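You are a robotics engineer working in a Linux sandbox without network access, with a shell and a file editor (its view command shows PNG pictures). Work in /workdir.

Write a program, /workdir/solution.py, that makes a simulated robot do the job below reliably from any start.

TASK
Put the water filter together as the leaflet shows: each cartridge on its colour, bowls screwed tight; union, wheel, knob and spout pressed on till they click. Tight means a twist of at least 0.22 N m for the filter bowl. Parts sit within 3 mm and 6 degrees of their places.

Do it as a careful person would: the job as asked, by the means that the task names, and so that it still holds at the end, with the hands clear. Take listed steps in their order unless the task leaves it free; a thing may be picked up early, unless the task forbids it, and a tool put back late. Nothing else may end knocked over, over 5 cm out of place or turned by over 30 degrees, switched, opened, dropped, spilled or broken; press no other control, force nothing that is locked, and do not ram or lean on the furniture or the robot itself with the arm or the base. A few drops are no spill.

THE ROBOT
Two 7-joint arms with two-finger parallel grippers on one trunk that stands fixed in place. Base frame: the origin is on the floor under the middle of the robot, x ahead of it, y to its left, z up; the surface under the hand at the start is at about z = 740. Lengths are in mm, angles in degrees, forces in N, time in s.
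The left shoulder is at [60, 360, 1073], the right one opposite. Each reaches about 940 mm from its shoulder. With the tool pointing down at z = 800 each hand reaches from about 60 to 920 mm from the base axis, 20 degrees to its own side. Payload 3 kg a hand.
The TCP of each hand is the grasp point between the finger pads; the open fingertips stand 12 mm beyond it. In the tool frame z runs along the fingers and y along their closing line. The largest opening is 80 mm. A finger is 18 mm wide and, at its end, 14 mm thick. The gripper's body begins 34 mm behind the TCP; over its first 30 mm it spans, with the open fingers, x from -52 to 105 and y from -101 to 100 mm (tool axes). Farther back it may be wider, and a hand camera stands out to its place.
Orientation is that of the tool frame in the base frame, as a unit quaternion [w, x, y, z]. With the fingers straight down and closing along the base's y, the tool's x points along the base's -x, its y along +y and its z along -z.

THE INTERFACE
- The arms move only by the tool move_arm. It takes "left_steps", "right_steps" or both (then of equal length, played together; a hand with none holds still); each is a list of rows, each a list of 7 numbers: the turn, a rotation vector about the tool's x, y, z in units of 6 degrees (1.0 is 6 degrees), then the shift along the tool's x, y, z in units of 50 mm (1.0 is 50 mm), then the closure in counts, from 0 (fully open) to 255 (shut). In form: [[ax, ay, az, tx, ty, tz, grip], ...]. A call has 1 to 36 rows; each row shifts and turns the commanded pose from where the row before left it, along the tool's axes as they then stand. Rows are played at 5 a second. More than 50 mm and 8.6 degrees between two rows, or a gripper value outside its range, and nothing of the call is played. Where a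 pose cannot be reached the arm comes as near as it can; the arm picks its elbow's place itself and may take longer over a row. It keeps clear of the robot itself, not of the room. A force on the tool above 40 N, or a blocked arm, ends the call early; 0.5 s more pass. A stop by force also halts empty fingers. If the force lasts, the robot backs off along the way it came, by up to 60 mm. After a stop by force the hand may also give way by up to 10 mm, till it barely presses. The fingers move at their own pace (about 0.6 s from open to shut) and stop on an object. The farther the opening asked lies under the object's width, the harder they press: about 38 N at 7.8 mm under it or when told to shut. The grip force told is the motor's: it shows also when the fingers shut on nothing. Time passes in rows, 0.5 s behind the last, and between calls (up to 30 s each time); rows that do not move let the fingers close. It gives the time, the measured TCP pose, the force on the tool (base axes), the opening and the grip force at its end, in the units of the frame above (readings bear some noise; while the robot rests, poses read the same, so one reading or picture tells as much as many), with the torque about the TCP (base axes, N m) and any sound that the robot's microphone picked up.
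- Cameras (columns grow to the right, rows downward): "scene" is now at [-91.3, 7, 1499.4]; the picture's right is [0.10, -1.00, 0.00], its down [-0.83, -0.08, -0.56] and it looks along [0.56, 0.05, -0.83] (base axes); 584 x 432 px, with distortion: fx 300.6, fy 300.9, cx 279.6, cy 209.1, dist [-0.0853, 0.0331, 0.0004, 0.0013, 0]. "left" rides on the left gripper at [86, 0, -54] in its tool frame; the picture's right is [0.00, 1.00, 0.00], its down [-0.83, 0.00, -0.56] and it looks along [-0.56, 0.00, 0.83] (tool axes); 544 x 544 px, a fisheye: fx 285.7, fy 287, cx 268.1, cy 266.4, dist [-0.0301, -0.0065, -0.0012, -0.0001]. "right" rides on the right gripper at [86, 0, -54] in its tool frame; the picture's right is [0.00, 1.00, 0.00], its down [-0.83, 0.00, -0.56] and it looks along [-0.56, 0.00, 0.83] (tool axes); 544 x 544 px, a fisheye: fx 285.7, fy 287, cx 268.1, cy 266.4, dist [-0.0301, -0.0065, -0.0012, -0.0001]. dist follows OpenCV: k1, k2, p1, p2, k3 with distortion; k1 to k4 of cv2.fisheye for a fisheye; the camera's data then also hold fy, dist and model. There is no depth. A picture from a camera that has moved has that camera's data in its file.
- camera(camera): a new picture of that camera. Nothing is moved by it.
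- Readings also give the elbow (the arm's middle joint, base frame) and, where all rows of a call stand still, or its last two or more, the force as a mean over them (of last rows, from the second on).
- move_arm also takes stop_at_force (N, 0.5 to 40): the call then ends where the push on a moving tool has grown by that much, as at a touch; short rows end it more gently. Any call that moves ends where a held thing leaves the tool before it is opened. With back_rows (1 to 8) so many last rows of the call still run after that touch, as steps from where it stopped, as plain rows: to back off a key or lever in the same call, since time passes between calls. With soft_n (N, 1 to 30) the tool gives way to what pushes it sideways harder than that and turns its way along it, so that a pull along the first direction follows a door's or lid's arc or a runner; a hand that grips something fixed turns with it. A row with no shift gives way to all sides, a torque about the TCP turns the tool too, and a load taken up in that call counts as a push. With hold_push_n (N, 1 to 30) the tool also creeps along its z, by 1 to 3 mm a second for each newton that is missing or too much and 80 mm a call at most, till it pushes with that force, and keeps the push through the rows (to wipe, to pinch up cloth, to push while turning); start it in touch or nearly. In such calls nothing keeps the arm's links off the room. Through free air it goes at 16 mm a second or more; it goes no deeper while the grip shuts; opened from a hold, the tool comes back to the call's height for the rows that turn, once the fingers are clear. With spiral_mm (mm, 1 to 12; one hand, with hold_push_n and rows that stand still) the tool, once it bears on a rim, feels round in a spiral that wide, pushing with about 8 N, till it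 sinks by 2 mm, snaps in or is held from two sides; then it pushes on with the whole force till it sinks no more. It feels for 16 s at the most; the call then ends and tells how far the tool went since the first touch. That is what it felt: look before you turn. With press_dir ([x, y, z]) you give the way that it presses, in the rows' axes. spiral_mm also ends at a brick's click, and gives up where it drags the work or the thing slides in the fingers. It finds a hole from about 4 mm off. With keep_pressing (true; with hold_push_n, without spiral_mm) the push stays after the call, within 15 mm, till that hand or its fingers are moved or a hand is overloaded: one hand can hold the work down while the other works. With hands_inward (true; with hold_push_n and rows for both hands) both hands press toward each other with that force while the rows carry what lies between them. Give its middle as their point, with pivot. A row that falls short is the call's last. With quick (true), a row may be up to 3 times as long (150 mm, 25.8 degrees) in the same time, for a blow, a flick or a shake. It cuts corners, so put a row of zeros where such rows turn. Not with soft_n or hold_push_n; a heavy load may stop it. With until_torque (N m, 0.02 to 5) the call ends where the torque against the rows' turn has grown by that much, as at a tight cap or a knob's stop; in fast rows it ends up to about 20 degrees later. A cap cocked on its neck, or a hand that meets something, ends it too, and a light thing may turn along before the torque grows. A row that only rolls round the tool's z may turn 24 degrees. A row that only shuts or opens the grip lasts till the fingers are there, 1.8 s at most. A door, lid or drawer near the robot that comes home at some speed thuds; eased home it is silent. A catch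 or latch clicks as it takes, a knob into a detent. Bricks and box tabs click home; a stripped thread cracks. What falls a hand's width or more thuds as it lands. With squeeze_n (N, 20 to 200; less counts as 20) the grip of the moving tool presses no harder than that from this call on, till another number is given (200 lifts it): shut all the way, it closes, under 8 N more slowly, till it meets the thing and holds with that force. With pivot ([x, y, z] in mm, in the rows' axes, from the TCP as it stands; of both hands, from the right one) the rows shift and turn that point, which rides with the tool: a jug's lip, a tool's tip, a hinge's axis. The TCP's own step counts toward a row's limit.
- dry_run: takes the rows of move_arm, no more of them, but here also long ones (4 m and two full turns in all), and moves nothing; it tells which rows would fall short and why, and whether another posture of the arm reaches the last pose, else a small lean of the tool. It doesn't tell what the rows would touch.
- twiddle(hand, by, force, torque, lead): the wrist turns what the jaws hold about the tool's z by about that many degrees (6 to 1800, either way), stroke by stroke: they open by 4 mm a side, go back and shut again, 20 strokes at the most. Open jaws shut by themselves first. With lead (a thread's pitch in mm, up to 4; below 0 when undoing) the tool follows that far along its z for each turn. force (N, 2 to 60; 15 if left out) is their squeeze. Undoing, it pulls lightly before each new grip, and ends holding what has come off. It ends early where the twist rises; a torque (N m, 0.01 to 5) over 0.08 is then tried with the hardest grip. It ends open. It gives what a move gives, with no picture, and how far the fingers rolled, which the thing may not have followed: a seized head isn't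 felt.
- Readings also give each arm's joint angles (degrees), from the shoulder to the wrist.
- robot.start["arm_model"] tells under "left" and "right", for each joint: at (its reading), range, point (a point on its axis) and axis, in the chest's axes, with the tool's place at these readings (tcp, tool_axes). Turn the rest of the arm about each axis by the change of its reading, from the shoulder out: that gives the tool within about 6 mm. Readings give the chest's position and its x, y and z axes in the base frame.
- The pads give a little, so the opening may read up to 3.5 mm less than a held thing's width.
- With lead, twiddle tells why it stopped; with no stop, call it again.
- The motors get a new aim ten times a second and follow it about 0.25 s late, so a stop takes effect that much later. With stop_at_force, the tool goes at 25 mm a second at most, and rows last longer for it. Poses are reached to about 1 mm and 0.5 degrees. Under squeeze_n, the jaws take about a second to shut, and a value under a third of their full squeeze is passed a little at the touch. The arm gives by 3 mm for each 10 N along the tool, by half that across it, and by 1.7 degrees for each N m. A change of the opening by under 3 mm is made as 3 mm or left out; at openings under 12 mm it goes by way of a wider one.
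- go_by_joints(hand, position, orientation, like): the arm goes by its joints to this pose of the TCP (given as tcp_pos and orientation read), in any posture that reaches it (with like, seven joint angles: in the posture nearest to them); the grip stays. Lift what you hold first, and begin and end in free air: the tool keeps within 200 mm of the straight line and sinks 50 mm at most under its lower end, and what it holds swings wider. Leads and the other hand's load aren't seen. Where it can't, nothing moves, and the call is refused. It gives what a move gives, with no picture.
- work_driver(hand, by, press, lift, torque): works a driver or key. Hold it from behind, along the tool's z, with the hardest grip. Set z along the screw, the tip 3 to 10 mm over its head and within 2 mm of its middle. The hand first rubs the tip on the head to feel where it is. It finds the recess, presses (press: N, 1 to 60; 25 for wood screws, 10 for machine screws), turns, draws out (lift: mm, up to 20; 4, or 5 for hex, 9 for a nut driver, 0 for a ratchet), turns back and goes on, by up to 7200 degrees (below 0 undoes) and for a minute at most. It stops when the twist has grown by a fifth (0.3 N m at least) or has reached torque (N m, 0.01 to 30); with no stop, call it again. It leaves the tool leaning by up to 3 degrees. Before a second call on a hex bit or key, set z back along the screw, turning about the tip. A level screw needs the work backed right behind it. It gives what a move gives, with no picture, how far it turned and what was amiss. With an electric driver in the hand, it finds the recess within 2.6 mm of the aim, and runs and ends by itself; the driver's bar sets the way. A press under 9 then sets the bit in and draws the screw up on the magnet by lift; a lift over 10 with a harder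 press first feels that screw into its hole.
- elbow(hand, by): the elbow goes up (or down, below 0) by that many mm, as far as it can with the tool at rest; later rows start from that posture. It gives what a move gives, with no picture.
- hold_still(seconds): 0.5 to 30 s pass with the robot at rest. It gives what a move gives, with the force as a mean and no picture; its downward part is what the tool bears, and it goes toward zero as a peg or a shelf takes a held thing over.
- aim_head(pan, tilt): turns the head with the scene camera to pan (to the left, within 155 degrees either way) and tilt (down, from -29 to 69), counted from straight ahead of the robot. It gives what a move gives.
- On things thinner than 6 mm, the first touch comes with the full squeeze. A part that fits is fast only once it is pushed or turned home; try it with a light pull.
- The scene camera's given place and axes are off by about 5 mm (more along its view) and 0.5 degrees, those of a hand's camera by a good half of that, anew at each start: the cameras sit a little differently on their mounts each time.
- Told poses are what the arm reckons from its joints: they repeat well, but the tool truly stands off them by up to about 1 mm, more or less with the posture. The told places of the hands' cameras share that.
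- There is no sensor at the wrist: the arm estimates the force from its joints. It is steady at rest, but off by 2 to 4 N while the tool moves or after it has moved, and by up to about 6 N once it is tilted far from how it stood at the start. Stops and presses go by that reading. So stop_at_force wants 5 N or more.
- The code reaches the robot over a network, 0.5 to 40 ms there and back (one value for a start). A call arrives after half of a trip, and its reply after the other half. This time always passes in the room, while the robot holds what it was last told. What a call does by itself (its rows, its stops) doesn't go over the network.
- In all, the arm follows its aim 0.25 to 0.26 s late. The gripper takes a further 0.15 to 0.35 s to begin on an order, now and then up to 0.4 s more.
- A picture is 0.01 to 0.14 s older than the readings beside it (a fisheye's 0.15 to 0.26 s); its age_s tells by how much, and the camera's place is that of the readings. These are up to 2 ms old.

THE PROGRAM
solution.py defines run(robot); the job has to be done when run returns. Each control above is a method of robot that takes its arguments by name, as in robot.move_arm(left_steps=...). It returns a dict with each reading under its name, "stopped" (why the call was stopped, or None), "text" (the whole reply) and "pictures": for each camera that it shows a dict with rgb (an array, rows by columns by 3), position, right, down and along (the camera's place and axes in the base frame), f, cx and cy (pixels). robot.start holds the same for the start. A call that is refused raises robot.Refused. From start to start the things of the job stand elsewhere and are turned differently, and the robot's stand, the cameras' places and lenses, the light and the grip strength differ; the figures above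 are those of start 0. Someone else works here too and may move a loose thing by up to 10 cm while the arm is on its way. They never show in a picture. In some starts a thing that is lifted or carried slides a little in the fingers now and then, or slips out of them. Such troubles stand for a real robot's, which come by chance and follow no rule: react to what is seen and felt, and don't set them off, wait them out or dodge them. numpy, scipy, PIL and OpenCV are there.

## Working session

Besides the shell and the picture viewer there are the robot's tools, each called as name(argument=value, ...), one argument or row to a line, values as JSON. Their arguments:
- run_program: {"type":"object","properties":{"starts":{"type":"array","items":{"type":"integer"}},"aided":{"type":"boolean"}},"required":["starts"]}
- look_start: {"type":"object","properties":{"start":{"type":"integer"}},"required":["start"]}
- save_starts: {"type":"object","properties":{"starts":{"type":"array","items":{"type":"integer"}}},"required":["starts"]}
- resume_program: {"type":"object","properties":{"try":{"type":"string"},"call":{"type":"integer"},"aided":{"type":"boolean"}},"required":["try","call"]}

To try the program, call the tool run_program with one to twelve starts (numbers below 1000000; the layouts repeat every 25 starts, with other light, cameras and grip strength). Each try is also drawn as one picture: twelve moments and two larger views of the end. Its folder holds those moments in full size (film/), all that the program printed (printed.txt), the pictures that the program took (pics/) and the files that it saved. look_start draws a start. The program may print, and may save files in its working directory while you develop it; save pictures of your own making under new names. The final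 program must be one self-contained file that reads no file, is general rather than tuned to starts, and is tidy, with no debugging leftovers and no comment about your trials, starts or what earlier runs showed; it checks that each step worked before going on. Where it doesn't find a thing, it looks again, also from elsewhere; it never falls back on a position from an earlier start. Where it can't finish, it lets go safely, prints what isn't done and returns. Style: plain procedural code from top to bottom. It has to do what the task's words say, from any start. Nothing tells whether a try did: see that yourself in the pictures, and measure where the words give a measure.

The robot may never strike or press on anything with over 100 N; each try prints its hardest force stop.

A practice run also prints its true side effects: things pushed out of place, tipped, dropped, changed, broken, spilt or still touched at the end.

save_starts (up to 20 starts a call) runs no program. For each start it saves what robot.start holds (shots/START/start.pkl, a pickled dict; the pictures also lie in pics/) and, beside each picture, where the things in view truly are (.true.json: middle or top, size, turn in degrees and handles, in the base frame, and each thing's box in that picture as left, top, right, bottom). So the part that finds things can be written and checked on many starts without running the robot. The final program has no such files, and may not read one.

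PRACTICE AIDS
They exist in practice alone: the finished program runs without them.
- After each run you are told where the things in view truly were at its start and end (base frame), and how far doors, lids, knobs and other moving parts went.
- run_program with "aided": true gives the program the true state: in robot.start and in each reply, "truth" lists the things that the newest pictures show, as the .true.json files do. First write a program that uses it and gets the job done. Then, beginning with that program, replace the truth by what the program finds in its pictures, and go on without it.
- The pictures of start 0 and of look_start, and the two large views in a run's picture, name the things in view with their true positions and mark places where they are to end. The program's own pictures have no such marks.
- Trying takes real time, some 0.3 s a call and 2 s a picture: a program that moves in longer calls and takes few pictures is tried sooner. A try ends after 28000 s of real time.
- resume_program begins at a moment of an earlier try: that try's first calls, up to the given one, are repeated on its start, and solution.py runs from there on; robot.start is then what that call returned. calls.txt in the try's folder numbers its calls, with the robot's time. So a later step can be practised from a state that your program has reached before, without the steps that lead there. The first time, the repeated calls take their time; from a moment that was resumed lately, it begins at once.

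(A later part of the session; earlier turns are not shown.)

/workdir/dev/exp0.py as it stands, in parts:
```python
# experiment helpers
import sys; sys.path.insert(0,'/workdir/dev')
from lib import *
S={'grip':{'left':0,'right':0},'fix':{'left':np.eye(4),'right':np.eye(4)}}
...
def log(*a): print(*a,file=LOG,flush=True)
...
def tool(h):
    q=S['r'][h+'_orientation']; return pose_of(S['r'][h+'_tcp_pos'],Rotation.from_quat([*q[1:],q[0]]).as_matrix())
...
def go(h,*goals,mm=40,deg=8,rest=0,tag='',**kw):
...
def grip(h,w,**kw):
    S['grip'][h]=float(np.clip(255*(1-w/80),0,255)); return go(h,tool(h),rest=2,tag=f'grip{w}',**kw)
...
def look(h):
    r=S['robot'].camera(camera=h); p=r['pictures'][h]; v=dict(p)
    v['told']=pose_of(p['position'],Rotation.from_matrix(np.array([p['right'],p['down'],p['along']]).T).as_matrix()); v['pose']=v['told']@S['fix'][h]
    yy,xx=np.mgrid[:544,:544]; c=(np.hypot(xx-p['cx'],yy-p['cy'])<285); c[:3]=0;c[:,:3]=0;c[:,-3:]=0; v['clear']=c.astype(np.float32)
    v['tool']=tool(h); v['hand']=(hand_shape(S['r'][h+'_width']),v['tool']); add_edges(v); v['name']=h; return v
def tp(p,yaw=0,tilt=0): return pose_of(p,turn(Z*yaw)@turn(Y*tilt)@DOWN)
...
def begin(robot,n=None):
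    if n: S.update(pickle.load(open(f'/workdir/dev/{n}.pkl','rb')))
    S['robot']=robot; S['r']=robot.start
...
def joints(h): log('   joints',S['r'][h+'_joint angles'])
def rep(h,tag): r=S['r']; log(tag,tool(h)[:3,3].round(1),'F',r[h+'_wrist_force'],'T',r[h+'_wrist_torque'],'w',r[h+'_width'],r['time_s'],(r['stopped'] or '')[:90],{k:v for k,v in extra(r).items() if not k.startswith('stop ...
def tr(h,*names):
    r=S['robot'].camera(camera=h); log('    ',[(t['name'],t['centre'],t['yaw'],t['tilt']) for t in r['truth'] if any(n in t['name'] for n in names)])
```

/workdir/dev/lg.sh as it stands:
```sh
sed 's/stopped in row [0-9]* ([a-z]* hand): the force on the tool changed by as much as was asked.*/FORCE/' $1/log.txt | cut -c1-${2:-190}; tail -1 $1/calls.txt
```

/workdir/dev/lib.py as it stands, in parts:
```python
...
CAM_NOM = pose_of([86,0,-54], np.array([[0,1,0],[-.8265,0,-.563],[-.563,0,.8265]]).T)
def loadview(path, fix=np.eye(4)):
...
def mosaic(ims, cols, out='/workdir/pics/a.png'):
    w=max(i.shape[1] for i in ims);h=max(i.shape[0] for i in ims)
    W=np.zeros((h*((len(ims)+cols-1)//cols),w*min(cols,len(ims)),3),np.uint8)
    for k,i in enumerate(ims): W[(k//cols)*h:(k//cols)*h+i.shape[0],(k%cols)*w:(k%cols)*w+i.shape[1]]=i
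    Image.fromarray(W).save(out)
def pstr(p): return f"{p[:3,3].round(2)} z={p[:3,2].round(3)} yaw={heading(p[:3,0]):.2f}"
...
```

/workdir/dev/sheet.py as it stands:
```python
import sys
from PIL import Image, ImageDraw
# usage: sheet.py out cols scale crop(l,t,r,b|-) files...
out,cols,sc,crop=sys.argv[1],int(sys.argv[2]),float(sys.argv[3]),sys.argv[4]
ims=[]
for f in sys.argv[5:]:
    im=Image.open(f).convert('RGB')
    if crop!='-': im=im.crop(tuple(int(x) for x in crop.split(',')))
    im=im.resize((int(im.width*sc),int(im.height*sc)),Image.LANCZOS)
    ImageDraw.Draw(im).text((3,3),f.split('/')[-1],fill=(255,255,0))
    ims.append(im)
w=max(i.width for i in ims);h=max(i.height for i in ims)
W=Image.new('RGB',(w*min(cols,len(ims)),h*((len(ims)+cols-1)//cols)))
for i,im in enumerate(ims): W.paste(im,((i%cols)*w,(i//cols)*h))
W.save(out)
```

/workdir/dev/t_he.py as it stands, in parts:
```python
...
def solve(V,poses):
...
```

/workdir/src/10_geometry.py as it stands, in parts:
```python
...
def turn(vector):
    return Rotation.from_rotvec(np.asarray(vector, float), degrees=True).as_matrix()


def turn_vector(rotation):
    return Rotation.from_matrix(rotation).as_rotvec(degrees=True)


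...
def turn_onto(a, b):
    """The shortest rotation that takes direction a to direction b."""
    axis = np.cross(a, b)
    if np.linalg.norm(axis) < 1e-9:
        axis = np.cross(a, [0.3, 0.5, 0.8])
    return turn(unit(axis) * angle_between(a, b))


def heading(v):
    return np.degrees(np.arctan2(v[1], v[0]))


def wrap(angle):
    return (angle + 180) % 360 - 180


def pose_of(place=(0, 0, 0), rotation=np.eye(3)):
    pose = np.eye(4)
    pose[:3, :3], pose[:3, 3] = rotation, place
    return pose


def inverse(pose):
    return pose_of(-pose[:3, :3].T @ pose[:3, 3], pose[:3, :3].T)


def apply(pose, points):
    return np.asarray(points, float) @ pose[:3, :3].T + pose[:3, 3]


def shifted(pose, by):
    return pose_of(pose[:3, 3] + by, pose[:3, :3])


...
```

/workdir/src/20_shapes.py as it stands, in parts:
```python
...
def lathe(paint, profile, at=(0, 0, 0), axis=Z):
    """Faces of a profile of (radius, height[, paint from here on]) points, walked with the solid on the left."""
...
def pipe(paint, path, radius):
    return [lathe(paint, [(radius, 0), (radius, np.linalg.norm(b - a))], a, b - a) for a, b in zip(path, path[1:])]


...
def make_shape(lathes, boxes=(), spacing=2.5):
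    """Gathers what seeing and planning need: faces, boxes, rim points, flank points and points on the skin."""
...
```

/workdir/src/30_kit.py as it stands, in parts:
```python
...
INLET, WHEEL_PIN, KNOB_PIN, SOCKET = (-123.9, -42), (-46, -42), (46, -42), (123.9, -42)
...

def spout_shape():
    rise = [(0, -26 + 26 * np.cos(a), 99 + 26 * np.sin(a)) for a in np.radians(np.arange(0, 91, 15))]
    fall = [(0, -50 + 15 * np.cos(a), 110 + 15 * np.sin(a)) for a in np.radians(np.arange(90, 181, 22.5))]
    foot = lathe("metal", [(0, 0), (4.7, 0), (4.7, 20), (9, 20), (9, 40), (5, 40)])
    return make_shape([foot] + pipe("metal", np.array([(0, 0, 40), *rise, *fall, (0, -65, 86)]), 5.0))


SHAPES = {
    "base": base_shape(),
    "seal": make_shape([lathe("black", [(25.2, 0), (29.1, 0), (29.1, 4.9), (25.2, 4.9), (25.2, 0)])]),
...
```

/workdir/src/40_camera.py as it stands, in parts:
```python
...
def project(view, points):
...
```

View /workdir/pics/a.png

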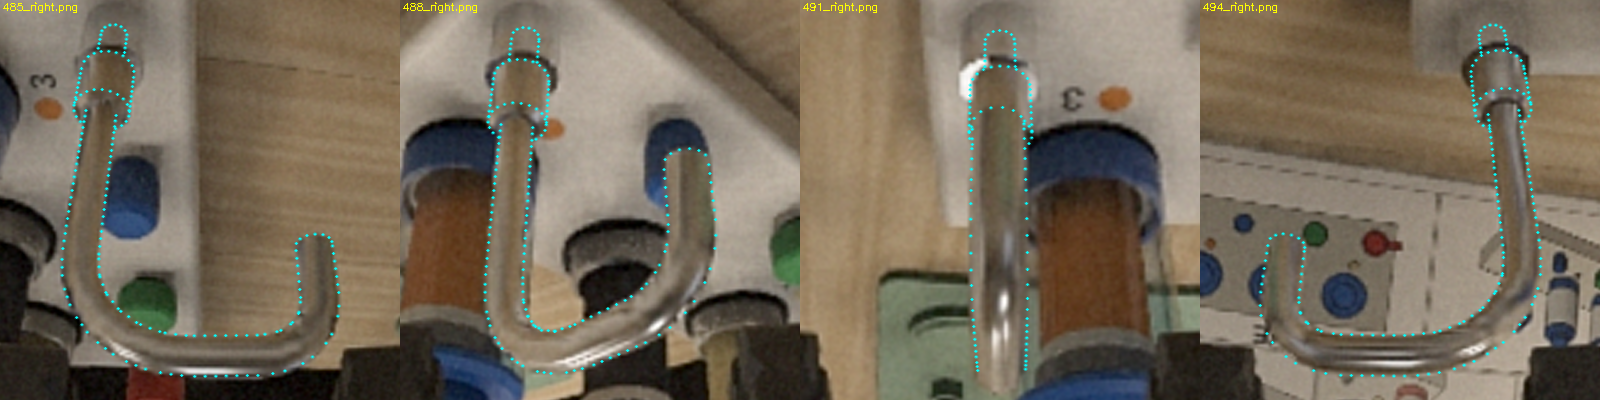

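```bash
cd /workdir; python - <<'EOF'
s=open('src/30_kit.py').read()
a=s.index('def spout_shape'); b=s.index('SHAPES = {')
s=s[:a]+'''def spout_shape():
    rise = [(0, -29.5 + 29.5 * np.cos(a), 95.5 + 29.5 * np.sin(a)) for a in np.radians(np.arange(0, 91, 15))]
    fall = [(0, -47 + 15 * np.cos(a), 110 + 15 * np.sin(a)) for a in np.radians(np.arange(90, 181, 22.5))]
    foot = lathe("metal", [(0, 0), (4.7, 0), (4.7, 20.5), (9, 20.5), (9, 39.8), (4.9, 39.8)])
    mouth = lathe("metal", [(4.9, 0), (4.9, 17.5), (0, 17.5)], fall[-1], -Z)
    return make_shape([foot, mouth] + pipe("metal", np.array([(0, 0, 39.8), *rise, *fall]), 4.9))


'''+s[b:]
open('src/30_kit.py','w').write(s)
EOF
tail -26 runs/023_start1/calls.txt | head -14
cat > solution.py <<'EOF'
import sys; sys.path.insert(0,'/workdir/dev')
from exp0 import *
def run(robot):
    begin(robot,'state9'); B=S['B']; by=heading(B[:3,0])
    h='right'; S['grip'][h]=255
    Br=pose_of([468.55,66.9,740],B[:3,:3])
    rep(h,'start'); t=tool(h)
    for f in (20,26,32,38):
        go(h,shifted(tool(h),-Z*30),mm=2,stop_at_force=f); rep(h,f'spout {f}'); log(S['r']['text'][:500] if f==20 else '')
    t=tool(h); go(h,shifted(t,Z*3),mm=1,rest=3); rep(h,'pull'); log((tool(h)[:3,3]-t[:3,3]).round(1))
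    grip(h,40); go(h,shifted(tool(h),Z*120))
    grip(h,0)
    g=tp(apply(Br,[*INLET,46.6+31.5+12]),by+90,0)
    g=pose_of(g[:3,3],turn(B[:3,0]*12)@g[:3,:3]); g=shifted(g,-(g[:3,2]*12+Z*12)); log(pstr(g))
    go(h,shifted(g,Z*170),shifted(g,Z*20),rest=3); look(h); joints(h)
    for f in (8,16,24,32):
        go(h,shifted(tool(h),-Z*35),mm=2,stop_at_force=f); rep(h,f'union {f}'); log('  depth',(tool(h)[2,3]-g[2,3]).round(1))
    go(h,shifted(g,Z*120)); tr(h,'union')
EOF
```

```text
408 650.2 s move_arm
409 650.2 s camera
410 653.8 s move_arm
411 658.5 s move_arm
412 658.5 s camera
413 660.5 s move_arm
414 664.5 s move_arm
415 666.4 s move_arm
416 668.1 s move_arm
417 669.6 s move_arm
418 672.1 s move_arm
419 673.2 s move_arm
420 673.2 s camera
421 677.4 s move_arm
```

resume_program(
  try="023_start1",
  call=415,
  aided=true,
)

```text
start 1: the program ran to its end; ended at 695 s after 16 calls; force stops 1, the hardest at 44 N; side effects: none; picture: runs/024_start1/film.png
truly, at the start (base frame, mm): filter base middle [470.0, 67.0, 770.0], turned 9.0 degrees; bowl seal middle [417.0, 287.0, 758.0], turned -88.0 degrees; sediment cartridge middle [502.0, 465.0, 790.0], turned 139.0 degrees; centring disc middle [415.0, 365.0, 760.0], turned -88.0 degrees; bowl seal middle [502.0, 289.0, 758.0], turned -88.0 degrees; carbon cartridge middle [624.0, 464.0, 790.0], turned -88.0 degrees; centring disc middle [326.0, 362.0, 759.0], turned 43.0 degrees; bowl seal middle [587.0, 291.0, 758.0], turned -88.0 degrees; mineral cartridge middle [421.0, 477.0, 790.0], turned -47.0 degrees; centring disc middle [561.0, 360.0, 759.0], turned 86.0 degrees; inlet strainer middle [514.0, 354.0, 764.0], turned 76.0 degrees; filter bowl middle [353.0, -234.0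, 776.0], turned 35.0 degrees; filter bowl middle [488.0, -389.0, 776.0], turned -147.0 degrees; filter bowl middle [596.0, -289.0, 777.0], turned 74.0 degrees; hose union middle [341.0, 455.0, 764.0], turned 109.0 degrees; month wheel middle [504.0, -283.0, 756.0], turned -133.0 degrees
truly, at the end (base frame, mm): filter base middle [470.0, 67.0, 770.0], turned 9.0 degrees; bowl seal middle [374.0, 83.0, 777.0], turned -89.0 degrees; sediment cartridge middle [374.0, 83.0, 817.0], turned 140.0 degrees; centring disc middle [374.0, 83.0, 859.0], turned -87.0 degrees; bowl seal middle [466.0, 96.0, 777.0], turned -89.0 degrees; carbon cartridge middle [465.0, 97.0, 817.0], turned -88.0 degrees; centring disc middle [465.0, 96.0, 859.0], turned 42.0 degrees; bowl seal middle [556.0, 110.0, 777.0], turned -91.0 degrees; mineral cartridge middle [556.0, 111.0, 817.0], turned -45.0 degrees; centring disc middle [556.0, 112.0, 859.0], turned 86.0 degrees; filter bowl middle [352.0, -234.0, 776.0], turned 35.0 degrees; filter bowl middle [493.0, -395.0, 776.0], turned -149.0 degrees; filter bowl middle [556.0, 111.0, 837.0], turned 27.0 degrees; hose union middle [345.0, 5.0, 802.0], turned 17.0 degrees; month wheel middle [430.0, 19.0, 790.0], turned -35.0 degrees; flow knob middle [521.0, 33.0, 793.0], turned -115.0 degrees
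```

```bash
cd /workdir; sh dev/lg.sh runs/024_start1 550
```

```text
start [598.3  41.  888.2] F [-3.8, -0.5, -1.3] T [0.11, -0.05, -0.04] w 9.9 666.4 FORCE
 right at [598.3  41.  888.2] err [ 0.  0. 30.] F [-4.2, -1.1, -0.3] T [0.11, -0.02, -0.02] w 9.9 36.8 t 668.2 FORCE
spout 20 [598.3  41.  888.2] F [-4.2, -1.1, -0.3] T [0.11, -0.02, -0.02] w 9.9 668.2 FORCE
time_s: 668.2
left_tcp_pos: [479.8, 329.7, 1000.6]
left_orientation: [-0.001, -0.001, 1.0, 0.0]
left_wrist_force: [-2.0, 0.4, 1.3]
left_wrist_torque: [0.03, -0.26, 0.0]
left_width: 79.5
left_grasp_force: 0.1
left_joint angles: [97.2, 80.3, -108.7, 140.9, 69.3, 94.0, -46.0]
left_elbow: [99.0, 46.2, 1152.1]
right_tcp_pos: [598.3, 41.0, 888.2]
right_orientation: [0.0, 0.759, -0.651, 0.001]
right_wrist_force: [-4.2, -1.1, -0.3]
right_wrist_torque: [0.11, -0.02, -0.02]
right_width: 9.9
right_grasp_fo
 right at [598.3  41.1 888.2] err [ 0.   0.1 30. ] F [-4.7, -1.5, -0.3] T [0.16, -0.03, -0.02] w 9.9 37.4 t 670.3 FORCE
spout 26 [598.3  41.1 888.2] F [-4.7, -1.5, -0.3] T [0.16, -0.03, -0.02] w 9.9 670.3 FORCE

 right at [598.4  41.1 888.2] err [ 0.1  0.  30. ] F [-4.2, -1.1, 0.3] T [0.14, 0.03, -0.04] w 9.9 36.9 t 672.8 FORCE
spout 32 [598.4  41.1 888.2] F [-4.2, -1.1, 0.3] T [0.14, 0.03, -0.04] w 9.9 672.8 FORCE

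 right at [598.4  41.1 888.2] err [ 0.  0. 30.] F [-5.9, -1.7, 2.1] T [0.12, 0.06, -0.02] w 9.9 36.7 t 675.3 stopped in row 11 (right hand): the force on the tool passed its limit at 44 N (the readings are from after the stop); the commanded pose is now the measured one {'stops so far': '1, the hardest at 44 N', 'stopped in row 11 (right hand)': 'the force on the tool passed its limit at 44 N (the readings are from after the stop); the commanded pose is now the measured one'}
spout 38 [598.4  41.1 888.2] F [-5.9, -1.7, 2.1] T [0.12, 0.06, -0.02] w 9.9 675.3 stopped in row 11 (right hand): the force on the tool passed its limit at 44 N (the readin {'stops so far': '1, the hardest at 44 N'}

pull [598.4  41.1 888.2] F [-3.4, -0.8, -3.0] T [0.16, 0.07, 0.02] w 9.9 677.0  {'stops so far': '1, the hardest at 44 N'}
[0. 0. 0.]
grip40 right at [599.3  41.1 890.1] err [0.9 0.  1.9] F [-0.8, 0.1, -2.7] T [0.14, 0.03, -0.07] w 39.9 0.0 t 678.8 None {'stops so far': '1, the hardest at 44 N'}
grip0 right at [ 599.1   40.8 1010.5] err [-0.1 -0.2 -0.1] F [-0.2, 0.8, -1.9] T [-0.02, 0.01, 0.08] w 0.0 29.1 t 681.4 None {'stops so far': '1, the hardest at 44 N'}
[352.63   4.51 829.84] z=[-0.031  0.206 -0.978] yaw=-81.46
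   joints [-13.2, 20.8, 56.1, 147.4, -27.6, 15.7, -32.1]
 right at [352.9   5.7 833. ] err [ 0.6 -0.1 18.8] F [-2.3, 0.4, 1.8] T [0.03, 0.04, -0.04] w 0.0 28.9 t 688.8 FORCE
union 8 [352.9   5.7 833. ] F [-2.3, 0.4, 1.8] T [0.03, 0.04, -0.04] w 0.0 688.8 FORCE
  depth 3.2
 right at [353.1   5.7 832.9] err [ 0.2  0.  34.9] F [-3.7, 0.0, 2.6] T [0.1, -0.08, -0.05] w 0.0 28.6 t 690.1 FORCE
union 16 [353.1   5.7 832.9] F [-3.7, 0.0, 2.6] T [0.1, -0.08, -0.05] w 0.0 690.1 FORCE
  depth 3.1
 right at [352.7   5.  831.6] err [-0.4 -0.7 33.7] F [-1.5, 0.3, 0.8] T [0.13, 0.01, -0.02] w 0.0 29.2 t 691.8 FORCE
union 24 [352.7   5.  831.6] F [-1.5, 0.3, 0.8] T [0.13, 0.01, -0.02] w 0.0 691.8 FORCE
  depth 1.8
 right at [352.7   5.  831.6] err [ 0.  0. 35.] F [-1.6, -0.3, 1.9] T [0.1, 0.05, -0.04] w 0.0 28.8 t 693.6 FORCE
union 32 [352.7   5.  831.6] F [-1.6, -0.3, 1.9] T [0.1, 0.05, -0.04] w 0.0 693.6 FORCE
  depth 1.8
     [('hose union', [345.0, 5.0, 802.0], 17.0, 0)]
431 694.8 s camera
```

```bash
cd /workdir; grep -n -i "heard\|snap\|click" runs/*/log.txt | cut -c1-420 | head -20; cat runs/024_start1/printed.txt | head; grep -n "union 24" -B1 runs/024_start1/log.txt | cut -c1-900
```

```text
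runs/021_start1/log.txt:14:wheel 30 [429.4  19.3 799. ] F [-5.4, -5.0, 24.5] T [0.09, 0.14, -0.15] w 30.9 479.8  {'heard': 'snap'}
runs/021_start1/log.txt:32: right at [520.5  32.5 806.3] err [-0.1  1.1 12.8] F [-0.4, 0.5, -0.5] T [0.01, 0.04, 0.02] w 23.6 37.5 t 514.0 stopped in row 6 (right hand): the force on the tool changed by as much as was asked; the commanded pose now lies on the row's line, as far along as the tool got {'heard': 'snap', 'stopped in row 6 (right hand)': "the force on the tool changed by as much as was asked; the commande
runs/021_start1/log.txt:33:knob 16 [520.5  32.5 806.3] F [-0.4, 0.5, -0.5] T [0.01, 0.04, 0.02] w 23.6 514.0 stopped in row 6 (right hand): the force on the tool changed by as much as was asked; the  {'heard': 'snap'}
runs/023_start1/log.txt:9: right at [598.4  41.  888.3] err [-0.   0.1 11.1] F [-3.8, -0.5, -1.3] T [0.11, -0.05, -0.04] w 9.9 37.1 t 666.4 stopped in row 7 (right hand): the force on the tool changed by as much as was asked; the commanded pose now lies on the row's line, as far along as the tool got {'heard': 'snap', 'stopped in row 7 (right hand)': "the force on the tool changed by as much as was asked; the command
runs/023_start1/log.txt:10:spout 16 [598.4  41.  888.3] F [-3.8, -0.5, -1.3] T [0.11, -0.05, -0.04] w 9.9 666.4 stopped in row 7 (right hand): the force on the tool changed by as much as was asked; the  {'heard': 'snap'}
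runs/024_start1/log.txt:1:start [598.3  41.  888.2] F [-3.8, -0.5, -1.3] T [0.11, -0.05, -0.04] w 9.9 666.4 stopped in row 7 (right hand): the force on the tool changed by as much as was asked; the  {'heard': 'snap', 'arm_model': {'left': {'at': [0.5, -4.16, 0.29, 135.87, 0.03, 48.28, 0.81], 'range': [[-164.0, 164.0], [-99.0, 99.0], [-164.0, 164.0], [6.0, 174.0], [-164.0, 164.0], [-33.0, 179.0], [-209.0, 119.0]], 'po
runs/024_start1/log.txt:40: right at [352.7   5.  831.6] err [-0.4 -0.7 33.7] F [-1.5, 0.3, 0.8] T [0.13, 0.01, -0.02] w 0.0 29.2 t 691.8 stopped in row 6 (right hand): the force on the tool changed by as much as was asked; the commanded pose now lies on the row's line, as far along as the tool got {'heard': 'snap', 'stops so far': '1, the hardest at 44 N', 'stopped in row 6 (right hand)': "the force on the tool chan
runs/024_start1/log.txt:41:union 24 [352.7   5.  831.6] F [-1.5, 0.3, 0.8] T [0.13, 0.01, -0.02] w 0.0 691.8 stopped in row 6 (right hand): the force on the tool changed by as much as was asked; the  {'heard': 'snap', 'stops so far': '1, the hardest at 44 N'}
40- right at [352.7   5.  831.6] err [-0.4 -0.7 33.7] F [-1.5, 0.3, 0.8] T [0.13, 0.01, -0.02] w 0.0 29.2 t 691.8 stopped in row 6 (right hand): the force on the tool changed by as much as was asked; the commanded pose now lies on the row's line, as far along as the tool got {'heard': 'snap', 'stops so far': '1, the hardest at 44 N', 'stopped in row 6 (right hand)': "the force on the tool changed by as much as was asked; the commanded pose now lies on the row's line, as far along as the tool got"}
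41:union 24 [352.7   5.  831.6] F [-1.5, 0.3, 0.8] T [0.13, 0.01, -0.02] w 0.0 691.8 stopped in row 6 (right hand): the force on the tool changed by as much as was asked; the  {'heard': 'snap', 'stops so far': '1, the hardest at 44 N'}
```

```bash
cd /workdir
python dev/sheet.py pics/a.png 4 0.62 - $(for k in 2 4 6 8 10 12 14 16 18 20 22 24; do echo shots/$k/pics/000_scene.png; done); python - <<'EOF'
import pickle
s=pickle.load(open('/workdir/shots/1/start.pkl','rb'))
for k,v in s.items():
    if k not in('pictures','text','truth'): print(k,v)
print({k:(v if k!='rgb' else v.shape) for k,v in s['pictures']['left'].items()})
EOF
ls runs/006_start25 runs/006_start25/pics | head -70 | tr '\n' ' '
```

```text
stopped None
time_s 0.0
left_tcp_pos [548.8, 353.4, 993.3]
left_orientation [0.0, -0.001, 1.0, 0.0]
left_wrist_force [0.0, 0.0, 0.0]
left_wrist_torque [0.0, 0.0, 0.0]
left_width 80.0
left_grasp_force 0.0
left_joint angles [0.5, -4.2, 0.3, 135.9, 0.0, 48.3, 0.8]
left_elbow [119.1, 358.9, 1394.1]
right_tcp_pos [520.7, -123.1, 1018.8]
right_orientation [-0.001, 0.0, 1.0, 0.0]
right_wrist_force [0.0, 0.0, 0.0]
right_wrist_torque [0.0, 0.0, 0.0]
right_width 80.0
right_grasp_force 0.1
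right_joint angles [22.3, -1.5, 4.9, 128.5, 0.2, 53.1, 27.0]
right_elbow [126.0, -325.9, 1391.0]
chest position [0.1, 0.2, 1073.0]
chest axes [[1.0, 0.0004, 0.0], [-0.0004, 1.0, 0.0], [0.0, 0.0, 1.0]]
head pan, tilt [2.0, 53.0]
arm_model {'left': {'at': [0.5, -4.16, 0.29, 135.87, 0.03, 48.28, 0.81], 'range': [[-164.0, 164.0], [-99.0, 99.0], [-164.0, 164.0], [6.0, 174.0], [-164.0, 164.0], [-33.0, 179.0], [-209.0, 119.0]], 'point': [[60.0, 360.0, 0.0], [60.0, 360.0, 0.0], [37.1, 360.2, 315.2], [119.3, 359.1, 321.2], [460.9, 354.4, 127.2], [460.9, 354.4, 127.2], [548.9, 353.2, 20.3]], 'axis': [[0.0, 0.0, -1.0], [0.0088, 1.0, 0.0], [0.0726, -0.0006, -0.9974], [0.0138, 0.9999, 0.0004], [-0.7464, 0.01, 0.6654], [0.0135, 0.9999, 0.0], [-0.0002, 0.0, 1.0]], 'slides': [False, False, False, False, False, False, False], 'tcp': [548.9, 353.2, -79.7], 'tool_axes': [[-1.0, -0.0006, -0.0002], [-0.0006, 1.0, 0.0], [0.0002, 0.0, -1.0]]}, 'right': {'at': [22.28, -1.55, 4.89, 128.54, 0.2, 53.12, 27.03], 'range': [[-164.0, 164.0], [-99.0, 99.0], [-164.0, 164.0], [6.0, 174.0], [-164.0, 164.0], [-33.0, 179.0], [-209.0, 119.0]], 'point': [[60.0, -360.0, 0.0], [60.0, -360.0, 0.0], [52.1, -363.2, 315.9], [125.5, -325.6, 318.1], [442.7, -163.2, 152.9], [442.7, -163.2, 152.9], [520.8, -123.2, 45.7]], 'axis': [[0.0, 0.0, 1.0], [-0.3792, 0.9253, 0.0], [-0.025, -0.0102, 0.9996], [-0.4566, 0.8897, -0.0023], [0.7111, 0.3634, -0.6018], [-0.4548, 0.8906, 0.0004], [-0.002, -0.0005, -1.0]], 'slides': [False, False, False, False, False, False, False], 'tcp': [520.6, -123.3, -54.3], 'tool_axes': [[-1.0, -0.0004, 0.002], [-0.0004, 1.0, -0.0005], [-0.002, -0.0005, -1.0]]}}
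{'position': array([ 463. ,  353.3, 1047.9]), 'right': array([-9.e-04,  1.e+00,  1.e-03]), 'down': array([8.275e-01, 2.000e-04, 5.615e-01]), 'along': array([ 0.5615,  0.0014, -0.8275]), 'f': 285.7, 'cx': 268.1, 'cy': 266.4, 'fy': 287.0, 'dist': array([-0.0301, -0.0065, -0.0012, -0.0001]), 'model': 'fisheye', 'age_s': 0.178, 'rgb': (544, 544, 3)}
runs/006_start25: calls.txt film film.png pics printed.txt solution.py  runs/006_start25/pics: 000_left.json 000_left.png 000_right.json 000_right.png 000_scene.json 000_scene.png 003_right.json 003_right.png 005_right.json 005_right.png 007_right.json 007_right.png 010_right.json 010_right.png 030_right.json 030_right.png 034_right.json 034_right.png 037_right.json 037_right.png 041_right.json 041_right.png 044_right.json 044_right.png 047_right.json 047_right.png 051_right.json 051_right.png 056_right.json 056_right.png 059_right.json 059_right.png 063_right.json 063_right.png 073_right.json 073_right.png 079_right.json 079_right.png 085_right.json 085_right.png 091_right.json 091_right.png 097_right.json 097_right.png 102_right.json 102_right.png 108_right.json 108_right.png 114_right.json 114_right.png 121_right.json 121_right.png 128_left.json 128_left.png 131_left.json 131_left.png 135_left.json 135_left.png 138_left.json 138_left.png 143_left.json 
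```

View /workdir/pics/a.png

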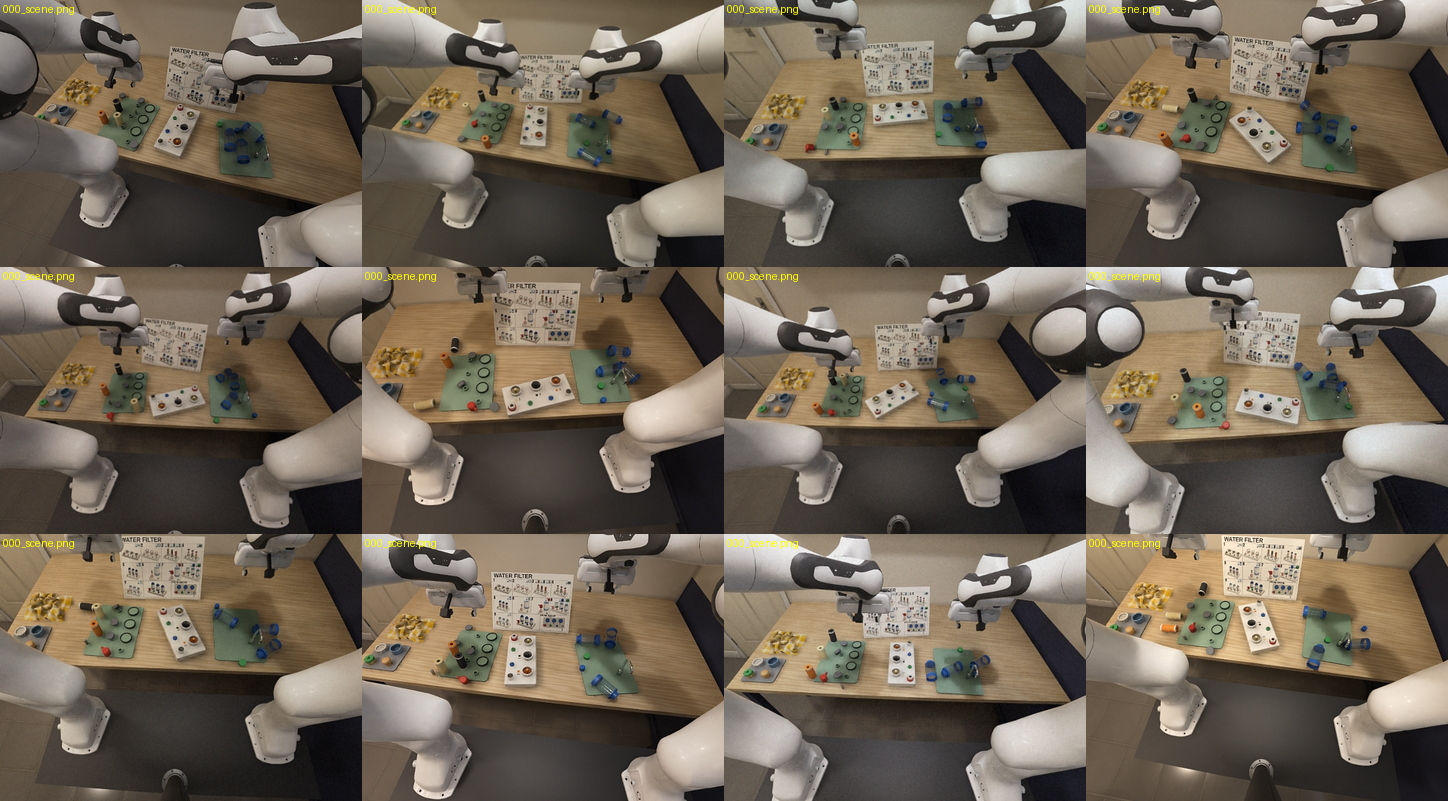

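```bash
cd /workdir; ls runs/006_start25/pics/*left.png | wc -l; cat dev/t_parts.py | head -40; python dev/sheet.py pics/a.png 5 0.56 - $(ls runs/006_start25/pics/*left.png | sed -n '2,21p')
```

```text
18
from fitgeo import *
he=pickle.load(open('he25.pkl','rb'))
def V(h,ns): return [loadview(f'../runs/006_start25/pics/{n:03d}_{h}.png',he[h]) for n in ns]
small=freedoms((.02,.02,.02)); ims=[]
def do(name,build,P,views,pose,free,fixed=(),show=(0,),rounds=(3,2.5,2,1.5,1.5)):
    print('---',name)
    p,m=fit_pose(build(P),pose,views,free)
    P,poses=fit_params(build,P,views,[p]*len(views),small,shared=free,fixed=fixed,rounds=rounds,prior=1)
    print(pstr(poses[0]), apply(poses[0],build(P)['middle']).round(1))
    for i in show: ims.append(overlay(views[i],[(build(P),poses[i])],size=300))
def lying(c,yaw,h): 
    a=turn(Z*yaw)[:,0]; return pose_of(np.array(c)-a*h/2,turn_onto(Z,a))
bowl=lambda P: make_shape([lathe('blue',[(P['ri'],0),(P['r'],0),(P['r'],P['h1']),(P['ri'],P['h1']),(P['ri'],0)]),lathe('glass',[(P['rg'],P['h1']),(P['rg'],P['h2'])]),
   lathe('blue',[(0,P['h2']),(P['r2'],P['h2']),(P['r2'],P['h3']),(P['rk'],P['h3']),(P['rk'],P['h']),(0,P['h'])])])
Pb=dict(r=28.5,ri=25.5,h1=18,rg=28,h2=95,r2=28.5,h3=99,rk=17,h=115)
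do('bowl',bowl,Pb,V('right',[108,114,121]),lying([577,-206,776],167,115),freedoms((3,3,1),(1,1,3)),show=(0,1))
do('bowl',bowl,Pb,V('right',[79,85]),lying([291,-168,776],-122,115),freedoms((3,3,1),(1,1,3)),show=(1,))
knob=lambda P: make_shape([lathe('blue',[(0,0),(P['r'],0),(P['r'],P['h']-P['c']),(P['r']-P['c'],P['h']),(0,P['h'])])])
do('knob',knob,dict(r=13,h=23,c=1.5),V('right',[73,79,85,91,97]),pose_of([348,-237,748]),freedoms((3,3,0)),fixed=('c',))
do('wheel',knob,dict(r=16,h=17,c=1.5),V('right',[102]),pose_of([483,-377,745],turn([19,0,0])),freedoms((3,3,1),(5,5,0)),fixed=('c','h'))
def seal(P):
    a=np.radians(np.arange(0,361,30)-90); return make_shape([lathe('black',[(P['R']+P['r']*np.cos(t),2.5+P['r']*np.sin(t)) for t in a]),lathe('mat',[(P['b'],0),(P['b'],P['bh']),(0,P['bh'])])])
do('seal',seal,dict(R=26.5,r=2.5,b=22.5,bh=4),V('left',[143,147,152]),pose_of([465,313,756]),freedoms((2,2,1)))
union=lambda P: make_shape([lathe('red',[(0,0),(P['r'],0),(P['r'],P['h']-P['c']),(P['r']-P['c'],P['h']),(0,P['h'])]),lathe('red',[(P['rn'],P['r']-1),(P['rn'],P['l']-8),(P['rt'],P['l']),(0,P['l'])],(0,0,P['zn']),-X)])
do('union',union,dict(r=17,h=32,c=2,rn=6,rt=5,l=34,zn=23),V('left',[152,157,147,143]),pose_of([364,442,748],turn(Z*-62))@pose_of([8.5,0,0]),freedoms((3,3,0),(0,0,4)),show=(0,1))
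cart=lambda P: make_shape([lathe('black',[(P['ri'],0),(P['r'],0,'white'),(P['r'],P['b'],'black'),(P['r'],P['h']-P['b2'],'white'),(P['r'],P['h'],'black'),(P['ri'],P['h']),(P['ri'],0)])])
Pc=dict(r=18.5,ri=7,h=85,b=6,b2=6)
do('carbon',cart,Pc,V('left',[188,193,197]),lying([589,564,759],84,85),freedoms((2,2,1),(0,0,3)),show=(1,))
do('orange',cart,Pc,V('left',[161,166]),pose_of([446,415,748]),freedoms((2,2,0)))
st=lambda P: make_shape([lathe('metal',[(0,0),(P['r'],0),(P['r'],P['h']),(0,P['h'])])])
do('strainer',st,dict(r=7,h=33),V('left',[170,175]),pose_of([608,303,740]),freedoms((2,2,0)))
disc=lambda P: make_shape([lathe('grey',[(0,0),(6,0),(6,P['z']),(P['r'],P['z']),(P['r'],P['h']-P['c']),(P['r']-P['c'],P['h']),(0,P['h'])])])
do('disc',disc,dict(r=21,h=22,z=13,c=1.5),V('left',[179,184]),pose_of([593,395,748]),freedoms((2,2,0),(1,1,0)),fixed=('c',))
sys.path.insert(0,'.'); import geo
vs=V('right',[91,97,85,79,73])
for v in vs[:2]:
    g=grid(np.arange(900,735,-.55),np.arange(380,215,-.55)); P3=np.stack([g[...,1],np.full(g.shape[:2],-295.),g[...,0]],-1)
    ims.append(geo.gridded(lookup(v['rgb'],project(v,P3)),380,900,.55,10,-1,-1))
mosaic(ims,5)
```

View /workdir/pics/a.png

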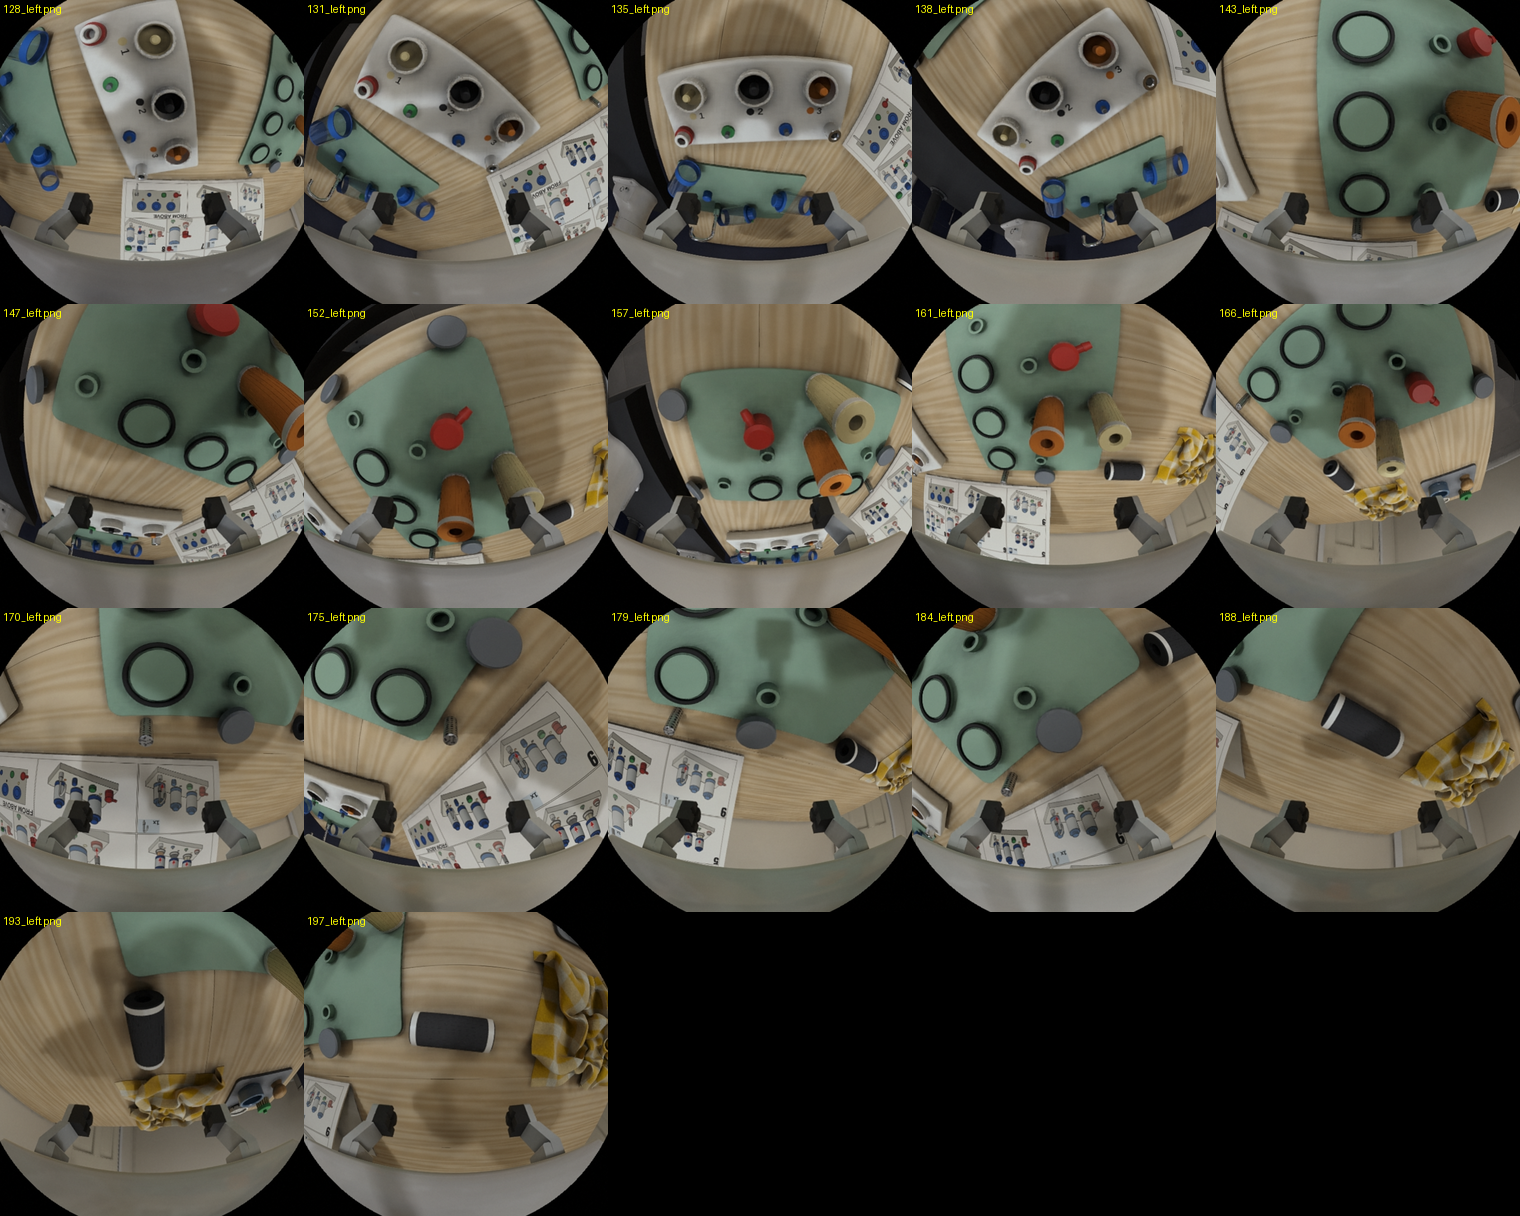

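```bash
cd /workdir/dev; ls ../runs/021_start1/pics | grep png | tr '\n' ' '; cat > t_x.py <<'EOF'
from lib import *
ims=[]
def crop(f,p,r,size=300):
    v=loadview(f); c=project(v,np.array([p],float))[0]; d=np.linalg.norm(v['pose'][:3,3]-p); r=r*286/d
    sc=size/(2*r); M=np.array([[sc,0,-(c[0]-r)*sc],[0,sc,-(c[1]-r)*sc]])
    ims.append(cv2.warpAffine((255*(v['rgb']/255.)**.8).astype(np.uint8),M,(size,size),flags=cv2.INTER_CUBIC))
for k in (170,175,179): crop(f'../runs/006_start25/pics/{k}_left.png',[608,303,756],28)
fs=sorted(glob.glob('../runs/021_start1/pics/*left.png'))
for f in fs[:3]:
    v=loadview(f); T=v['told']@inverse(CAM_NOM); print(f,T[:3,3].round())
crop(fs[0],[514,354,764],28)
v=loadview(fs[1]); T=v['told']@inverse(CAM_NOM); crop(fs[1],apply(T,[0,0,14]),28)
mosaic(ims,5)
EOF
python t_x.py
```

```text
335_right.png 338_right.png 345_right.png 347_right.png 353_right.png 355_right.png 361_right.png 364_right.png 372_right.png 374_right.png 379_right.png 381_right.png 387_right.png 391_right.png 394_right.png 396_right.png 398_right.png 401_left.png 409_left.png 411_left.png 414_left.png 418_left.png 419_left.png ../runs/021_start1/pics/401_left.png [575. 355. 867.]
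../runs/021_start1/pics/409_left.png [354.   6. 839.]
../runs/021_start1/pics/411_left.png [354.   6. 839.]
```

View /workdir/pics/a.png

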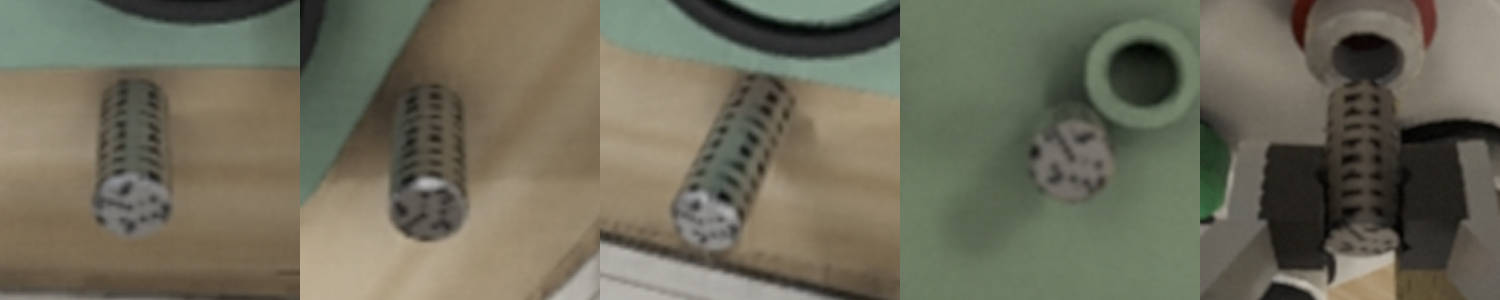

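```bash
cd /workdir; cat > src/50_arm.py <<'EOF'
# ---------------------------------------------------------------------------
# The arms: what they reach, and plain moves.
# ---------------------------------------------------------------------------

SIDE = {"left": 1, "right": -1}
EASY_ROLL = -45.0


def tool_pose(place, yaw=0.0, tilt=0.0):
    """Fingers down, the camera behind them as seen along the yaw; a positive tilt points them back under it."""
    return pose_of(place, turn(Z * yaw) @ turn(Y * tilt) @ DOWN)


def lean_and_yaw(rotation):
    lean = turn_onto(-Z, rotation[:, 2])
    return turn_vector(lean), heading(lean.T @ rotation[:, 1]) - 90


def arm_chain(model, angles):
    """Joint axes, joint points and the tool's axes and place, for many sets of joint angles at once."""
    rotation, origin = np.tile(np.eye(3), (len(angles), 1, 1)), np.tile(model["chest"], (len(angles), 1))
    axes, points = [], []
    for axis, point, change in zip(model["axis"], model["point"], (angles - model["at"]).T):
        axes.append(rotation @ axis)
        points.append(origin + rotation @ point)
        rotation = turn(axes[-1] * change[:, None]) @ rotation
        origin = points[-1] - rotation @ point
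    return np.stack(axes, 1), np.stack(points, 1), rotation @ model["tool_axes"].T, origin + rotation @ model["tcp"]


def postures(model, poses):
    """For each tool pose: joint angles with the elbow up, their strain (infinite out of reach) and the joints' places."""
    poses, side = np.asarray(poses), model["side"]
    offset = poses[:, :3, 3] - 200 * poses[:, :3, 2] - model["shoulder"]
    bearing = heading(offset.T)
    yaw = heading((poses[:, :2, 1] - poses[:, :2, 2] * (poses[:, 2, 1] / (poses[:, 2, 2] - 1))[:, None]).T) - 90
    angles = np.tile([0.0, 20, 0, 110, 0, 50, 0], (len(poses), 1))
    angles[:, 0], angles[:, 6] = -side * bearing, EASY_ROLL + wrap(side * (yaw - bearing) - EASY_ROLL)
    low, high = model["range"].T
    for _ in range(30):
        axes, points, rotation, place = arm_chain(model, angles)
        error = np.hstack([(poses[:, :3, 3] - place) / 6, turn_vector(poses[:, :3, :3] @ rotation.transpose(0, 2, 1))])
        jacobian = np.dstack([np.cross(axes, place[:, None] - points) * np.radians(1 / 6), axes]).transpose(0, 2, 1)
        ease = 0.5 * (np.maximum(low + 15 - angles, 0) - np.maximum(angles - high + 15, 0)) - angles * [0, 0, 0.2, 0, 0, 0, 0]
        wanted = error - np.einsum("nij,nj->ni", jacobian, ease)
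        solved = np.linalg.solve(jacobian @ jacobian.transpose(0, 2, 1) + 1e-4 * np.eye(6), wanted[..., None])[..., 0]
        step = ease + np.einsum("nij,ni->nj", jacobian, solved)
        angles = np.clip(angles + step / np.maximum(1, np.abs(step).max(1, keepdims=True) / 15), low + 2, high - 2)
    room = np.minimum(angles - low, high - angles)
    strain = (np.maximum(1 - room / [30, 25, 30, 25, 50, 35, 55], 0) ** 2).sum(1) * 4 + (angles[:, 2] / 45) ** 2
    return angles, np.where(np.abs(error).max(1) < 0.3, strain, np.inf), points


def command(cell, name, **arguments):
    reply = getattr(cell["robot"], name)(**arguments)
    cell["reading"].update(reply)
    return reply


def tool_of(cell, hand):
    w, x, y, z = cell["reading"][hand + "_orientation"]
    return pose_of(cell["reading"][hand + "_tcp_pos"], Rotation.from_quat([x, y, z, w]).as_matrix())


def line(start, end, pace=40.0):
    """The poses of a straight move, at most `pace` mm apart."""
    twist, shift = turn_vector(end[:3, :3] @ start[:3, :3].T), end[:3, 3] - start[:3, 3]
    count = int(max(np.linalg.norm(shift) / pace, np.linalg.norm(twist) / 8)) + 1
    return [pose_of(start[:3, 3] + shift * share, turn(twist * share) @ start[:3, :3]) for share in np.arange(1, count + 1) / count]


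def sweep(model, start, roll, end):
    """The poses of a move round the shoulder; the wrist turns from its roll the way that keeps it off its stops."""
    ends = []
    for pose in (start, end):
        offset = pose[:3, 3] - model["shoulder"]
        lean, yaw = lean_and_yaw(pose[:3, :3])
        ends.append(np.array([np.hypot(*offset[:2]), heading(offset), offset[2], yaw, *lean]))
    change = ends[1] - ends[0]
    unwound = model["side"] * (postures(model, [end])[0][0, 6] - roll) + change[1]
    change[3] = unwound + wrap(change[3] - unwound)
    length = np.linalg.norm([change[0], np.radians(change[1]) * max(ends[0][0], ends[1][0]), change[2]])
    count = int(max(length / 42, (abs(change[3]) + np.linalg.norm(change[4:])) / 8)) + 1
    return [pose_of(model["shoulder"] + turn(Z * bearing) @ [radius, 0, height], turn(lean) @ turn(Z * yaw) @ DOWN)
            for radius, bearing, height, yaw, *lean in ends[0] + np.outer(np.arange(1, count + 1) / count, change)]


def rows_along(cell, hand, path):
    closure = float(np.clip(255 * (1 - cell["opening"][hand] / 80), 0, 255))
    steps = [inverse(a) @ b for a, b in zip([tool_of(cell, hand), *path], path)]
    return [[*(turn_vector(step[:3, :3]) / 6).tolist(), *(step[:3, 3] / 50).tolist(), closure] for step in steps]


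def follow(cell, hand, path, rest=0, **options):
    """Plays a path of tool poses, and rests at its end for some rows; gives the last reply."""
    path = list(path) + [path[-1]] * rest
    calls = -(-len(path) // 36)
    for part in np.array_split(np.array(path), calls):
        reply = command(cell, "move_arm", **{hand + "_steps": rows_along(cell, hand, list(part))}, **options)
        if reply["stopped"]:
            break
    return reply


def arm_models(start):
    models = {}
    for hand, side in SIDE.items():
        model = {key: np.array(value, float) for key, value in start["arm_model"][hand].items()}
        chest = np.array(start["chest position"], float)
        models[hand] = {**model, "side": side, "chest": chest, "shoulder": chest + model["point"][0]}
    return models


EOF
cat > solution.py <<'EOF'
import sys; sys.path.insert(0,'/workdir/dev')
from lib import *
LOG=open('log.txt','a')
def log(*a): print(*a,file=LOG,flush=True)
def run(robot):
    cell={'robot':robot,'reading':dict(robot.start),'opening':{'left':80,'right':80}}
    M=arm_models(robot.start)
    def to(h,g):
        p=sweep(M[h],tool_of(cell,h),cell['reading'][h+'_joint angles'][6],g); r=follow(cell,h,p)
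        a,s,pts=postures(M[h],[g]); t=tool_of(cell,h)
        log(h,g[:3,3].round(),'err',np.linalg.norm(t[:3,3]-g[:3,3]).round(1),np.linalg.norm(turn_vector(t[:3,:3]@g[:3,:3].T)).round(1),np.round(r[h+'_joint angles']),'mine',a[0].round(),s.round(1),r['time_s'],r['stopped'])
    to('left',tool_pose([300,720,1150],10)); to('right',tool_pose([300,-720,1150],-10))
    r=robot.camera(camera='left'); log([k for k in r])
    h='right'
    r=robot.dry_run(right_steps=rows_along(cell,h,[tool_pose([500,-300,800],20,30),tool_pose([500,200,800],20,-30)])); log({k:v for k,v in r.items()})
    r=robot.dry_run(right_steps=rows_along(cell,h,[tool_pose([200,-360,800],20,0),tool_pose([1100,200,800],20,-30)])); log({k:v for k,v in r.items()})
    rng=np.random.default_rng(1); n=0
    while n<22:
        g=tool_pose([rng.uniform(250,520),rng.uniform(-520,-150),rng.uniform(950,1000)],rng.uniform(-180,180),rng.choice([0,45,45,-45]))
        a,s,_=postures(M[h],[g])
        if s[0]>4: continue
        n+=1; to(h,g); to(h,tool_pose([480,-400,1050],30))
        if abs(cell['reading'][h+'_joint angles'][2])>25:
            t=tool_of(cell,h); a,s,_=postures(M[h],[t])
            r=command(cell,'go_by_joints',hand=h,position=cell['reading'][h+'_tcp_pos'],orientation=cell['reading'][h+'_orientation'],like=a[0].tolist()); log('   reset',np.round(r[h+'_joint angles']),r['time_s'])
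EOF
```

```text
(no output)
```

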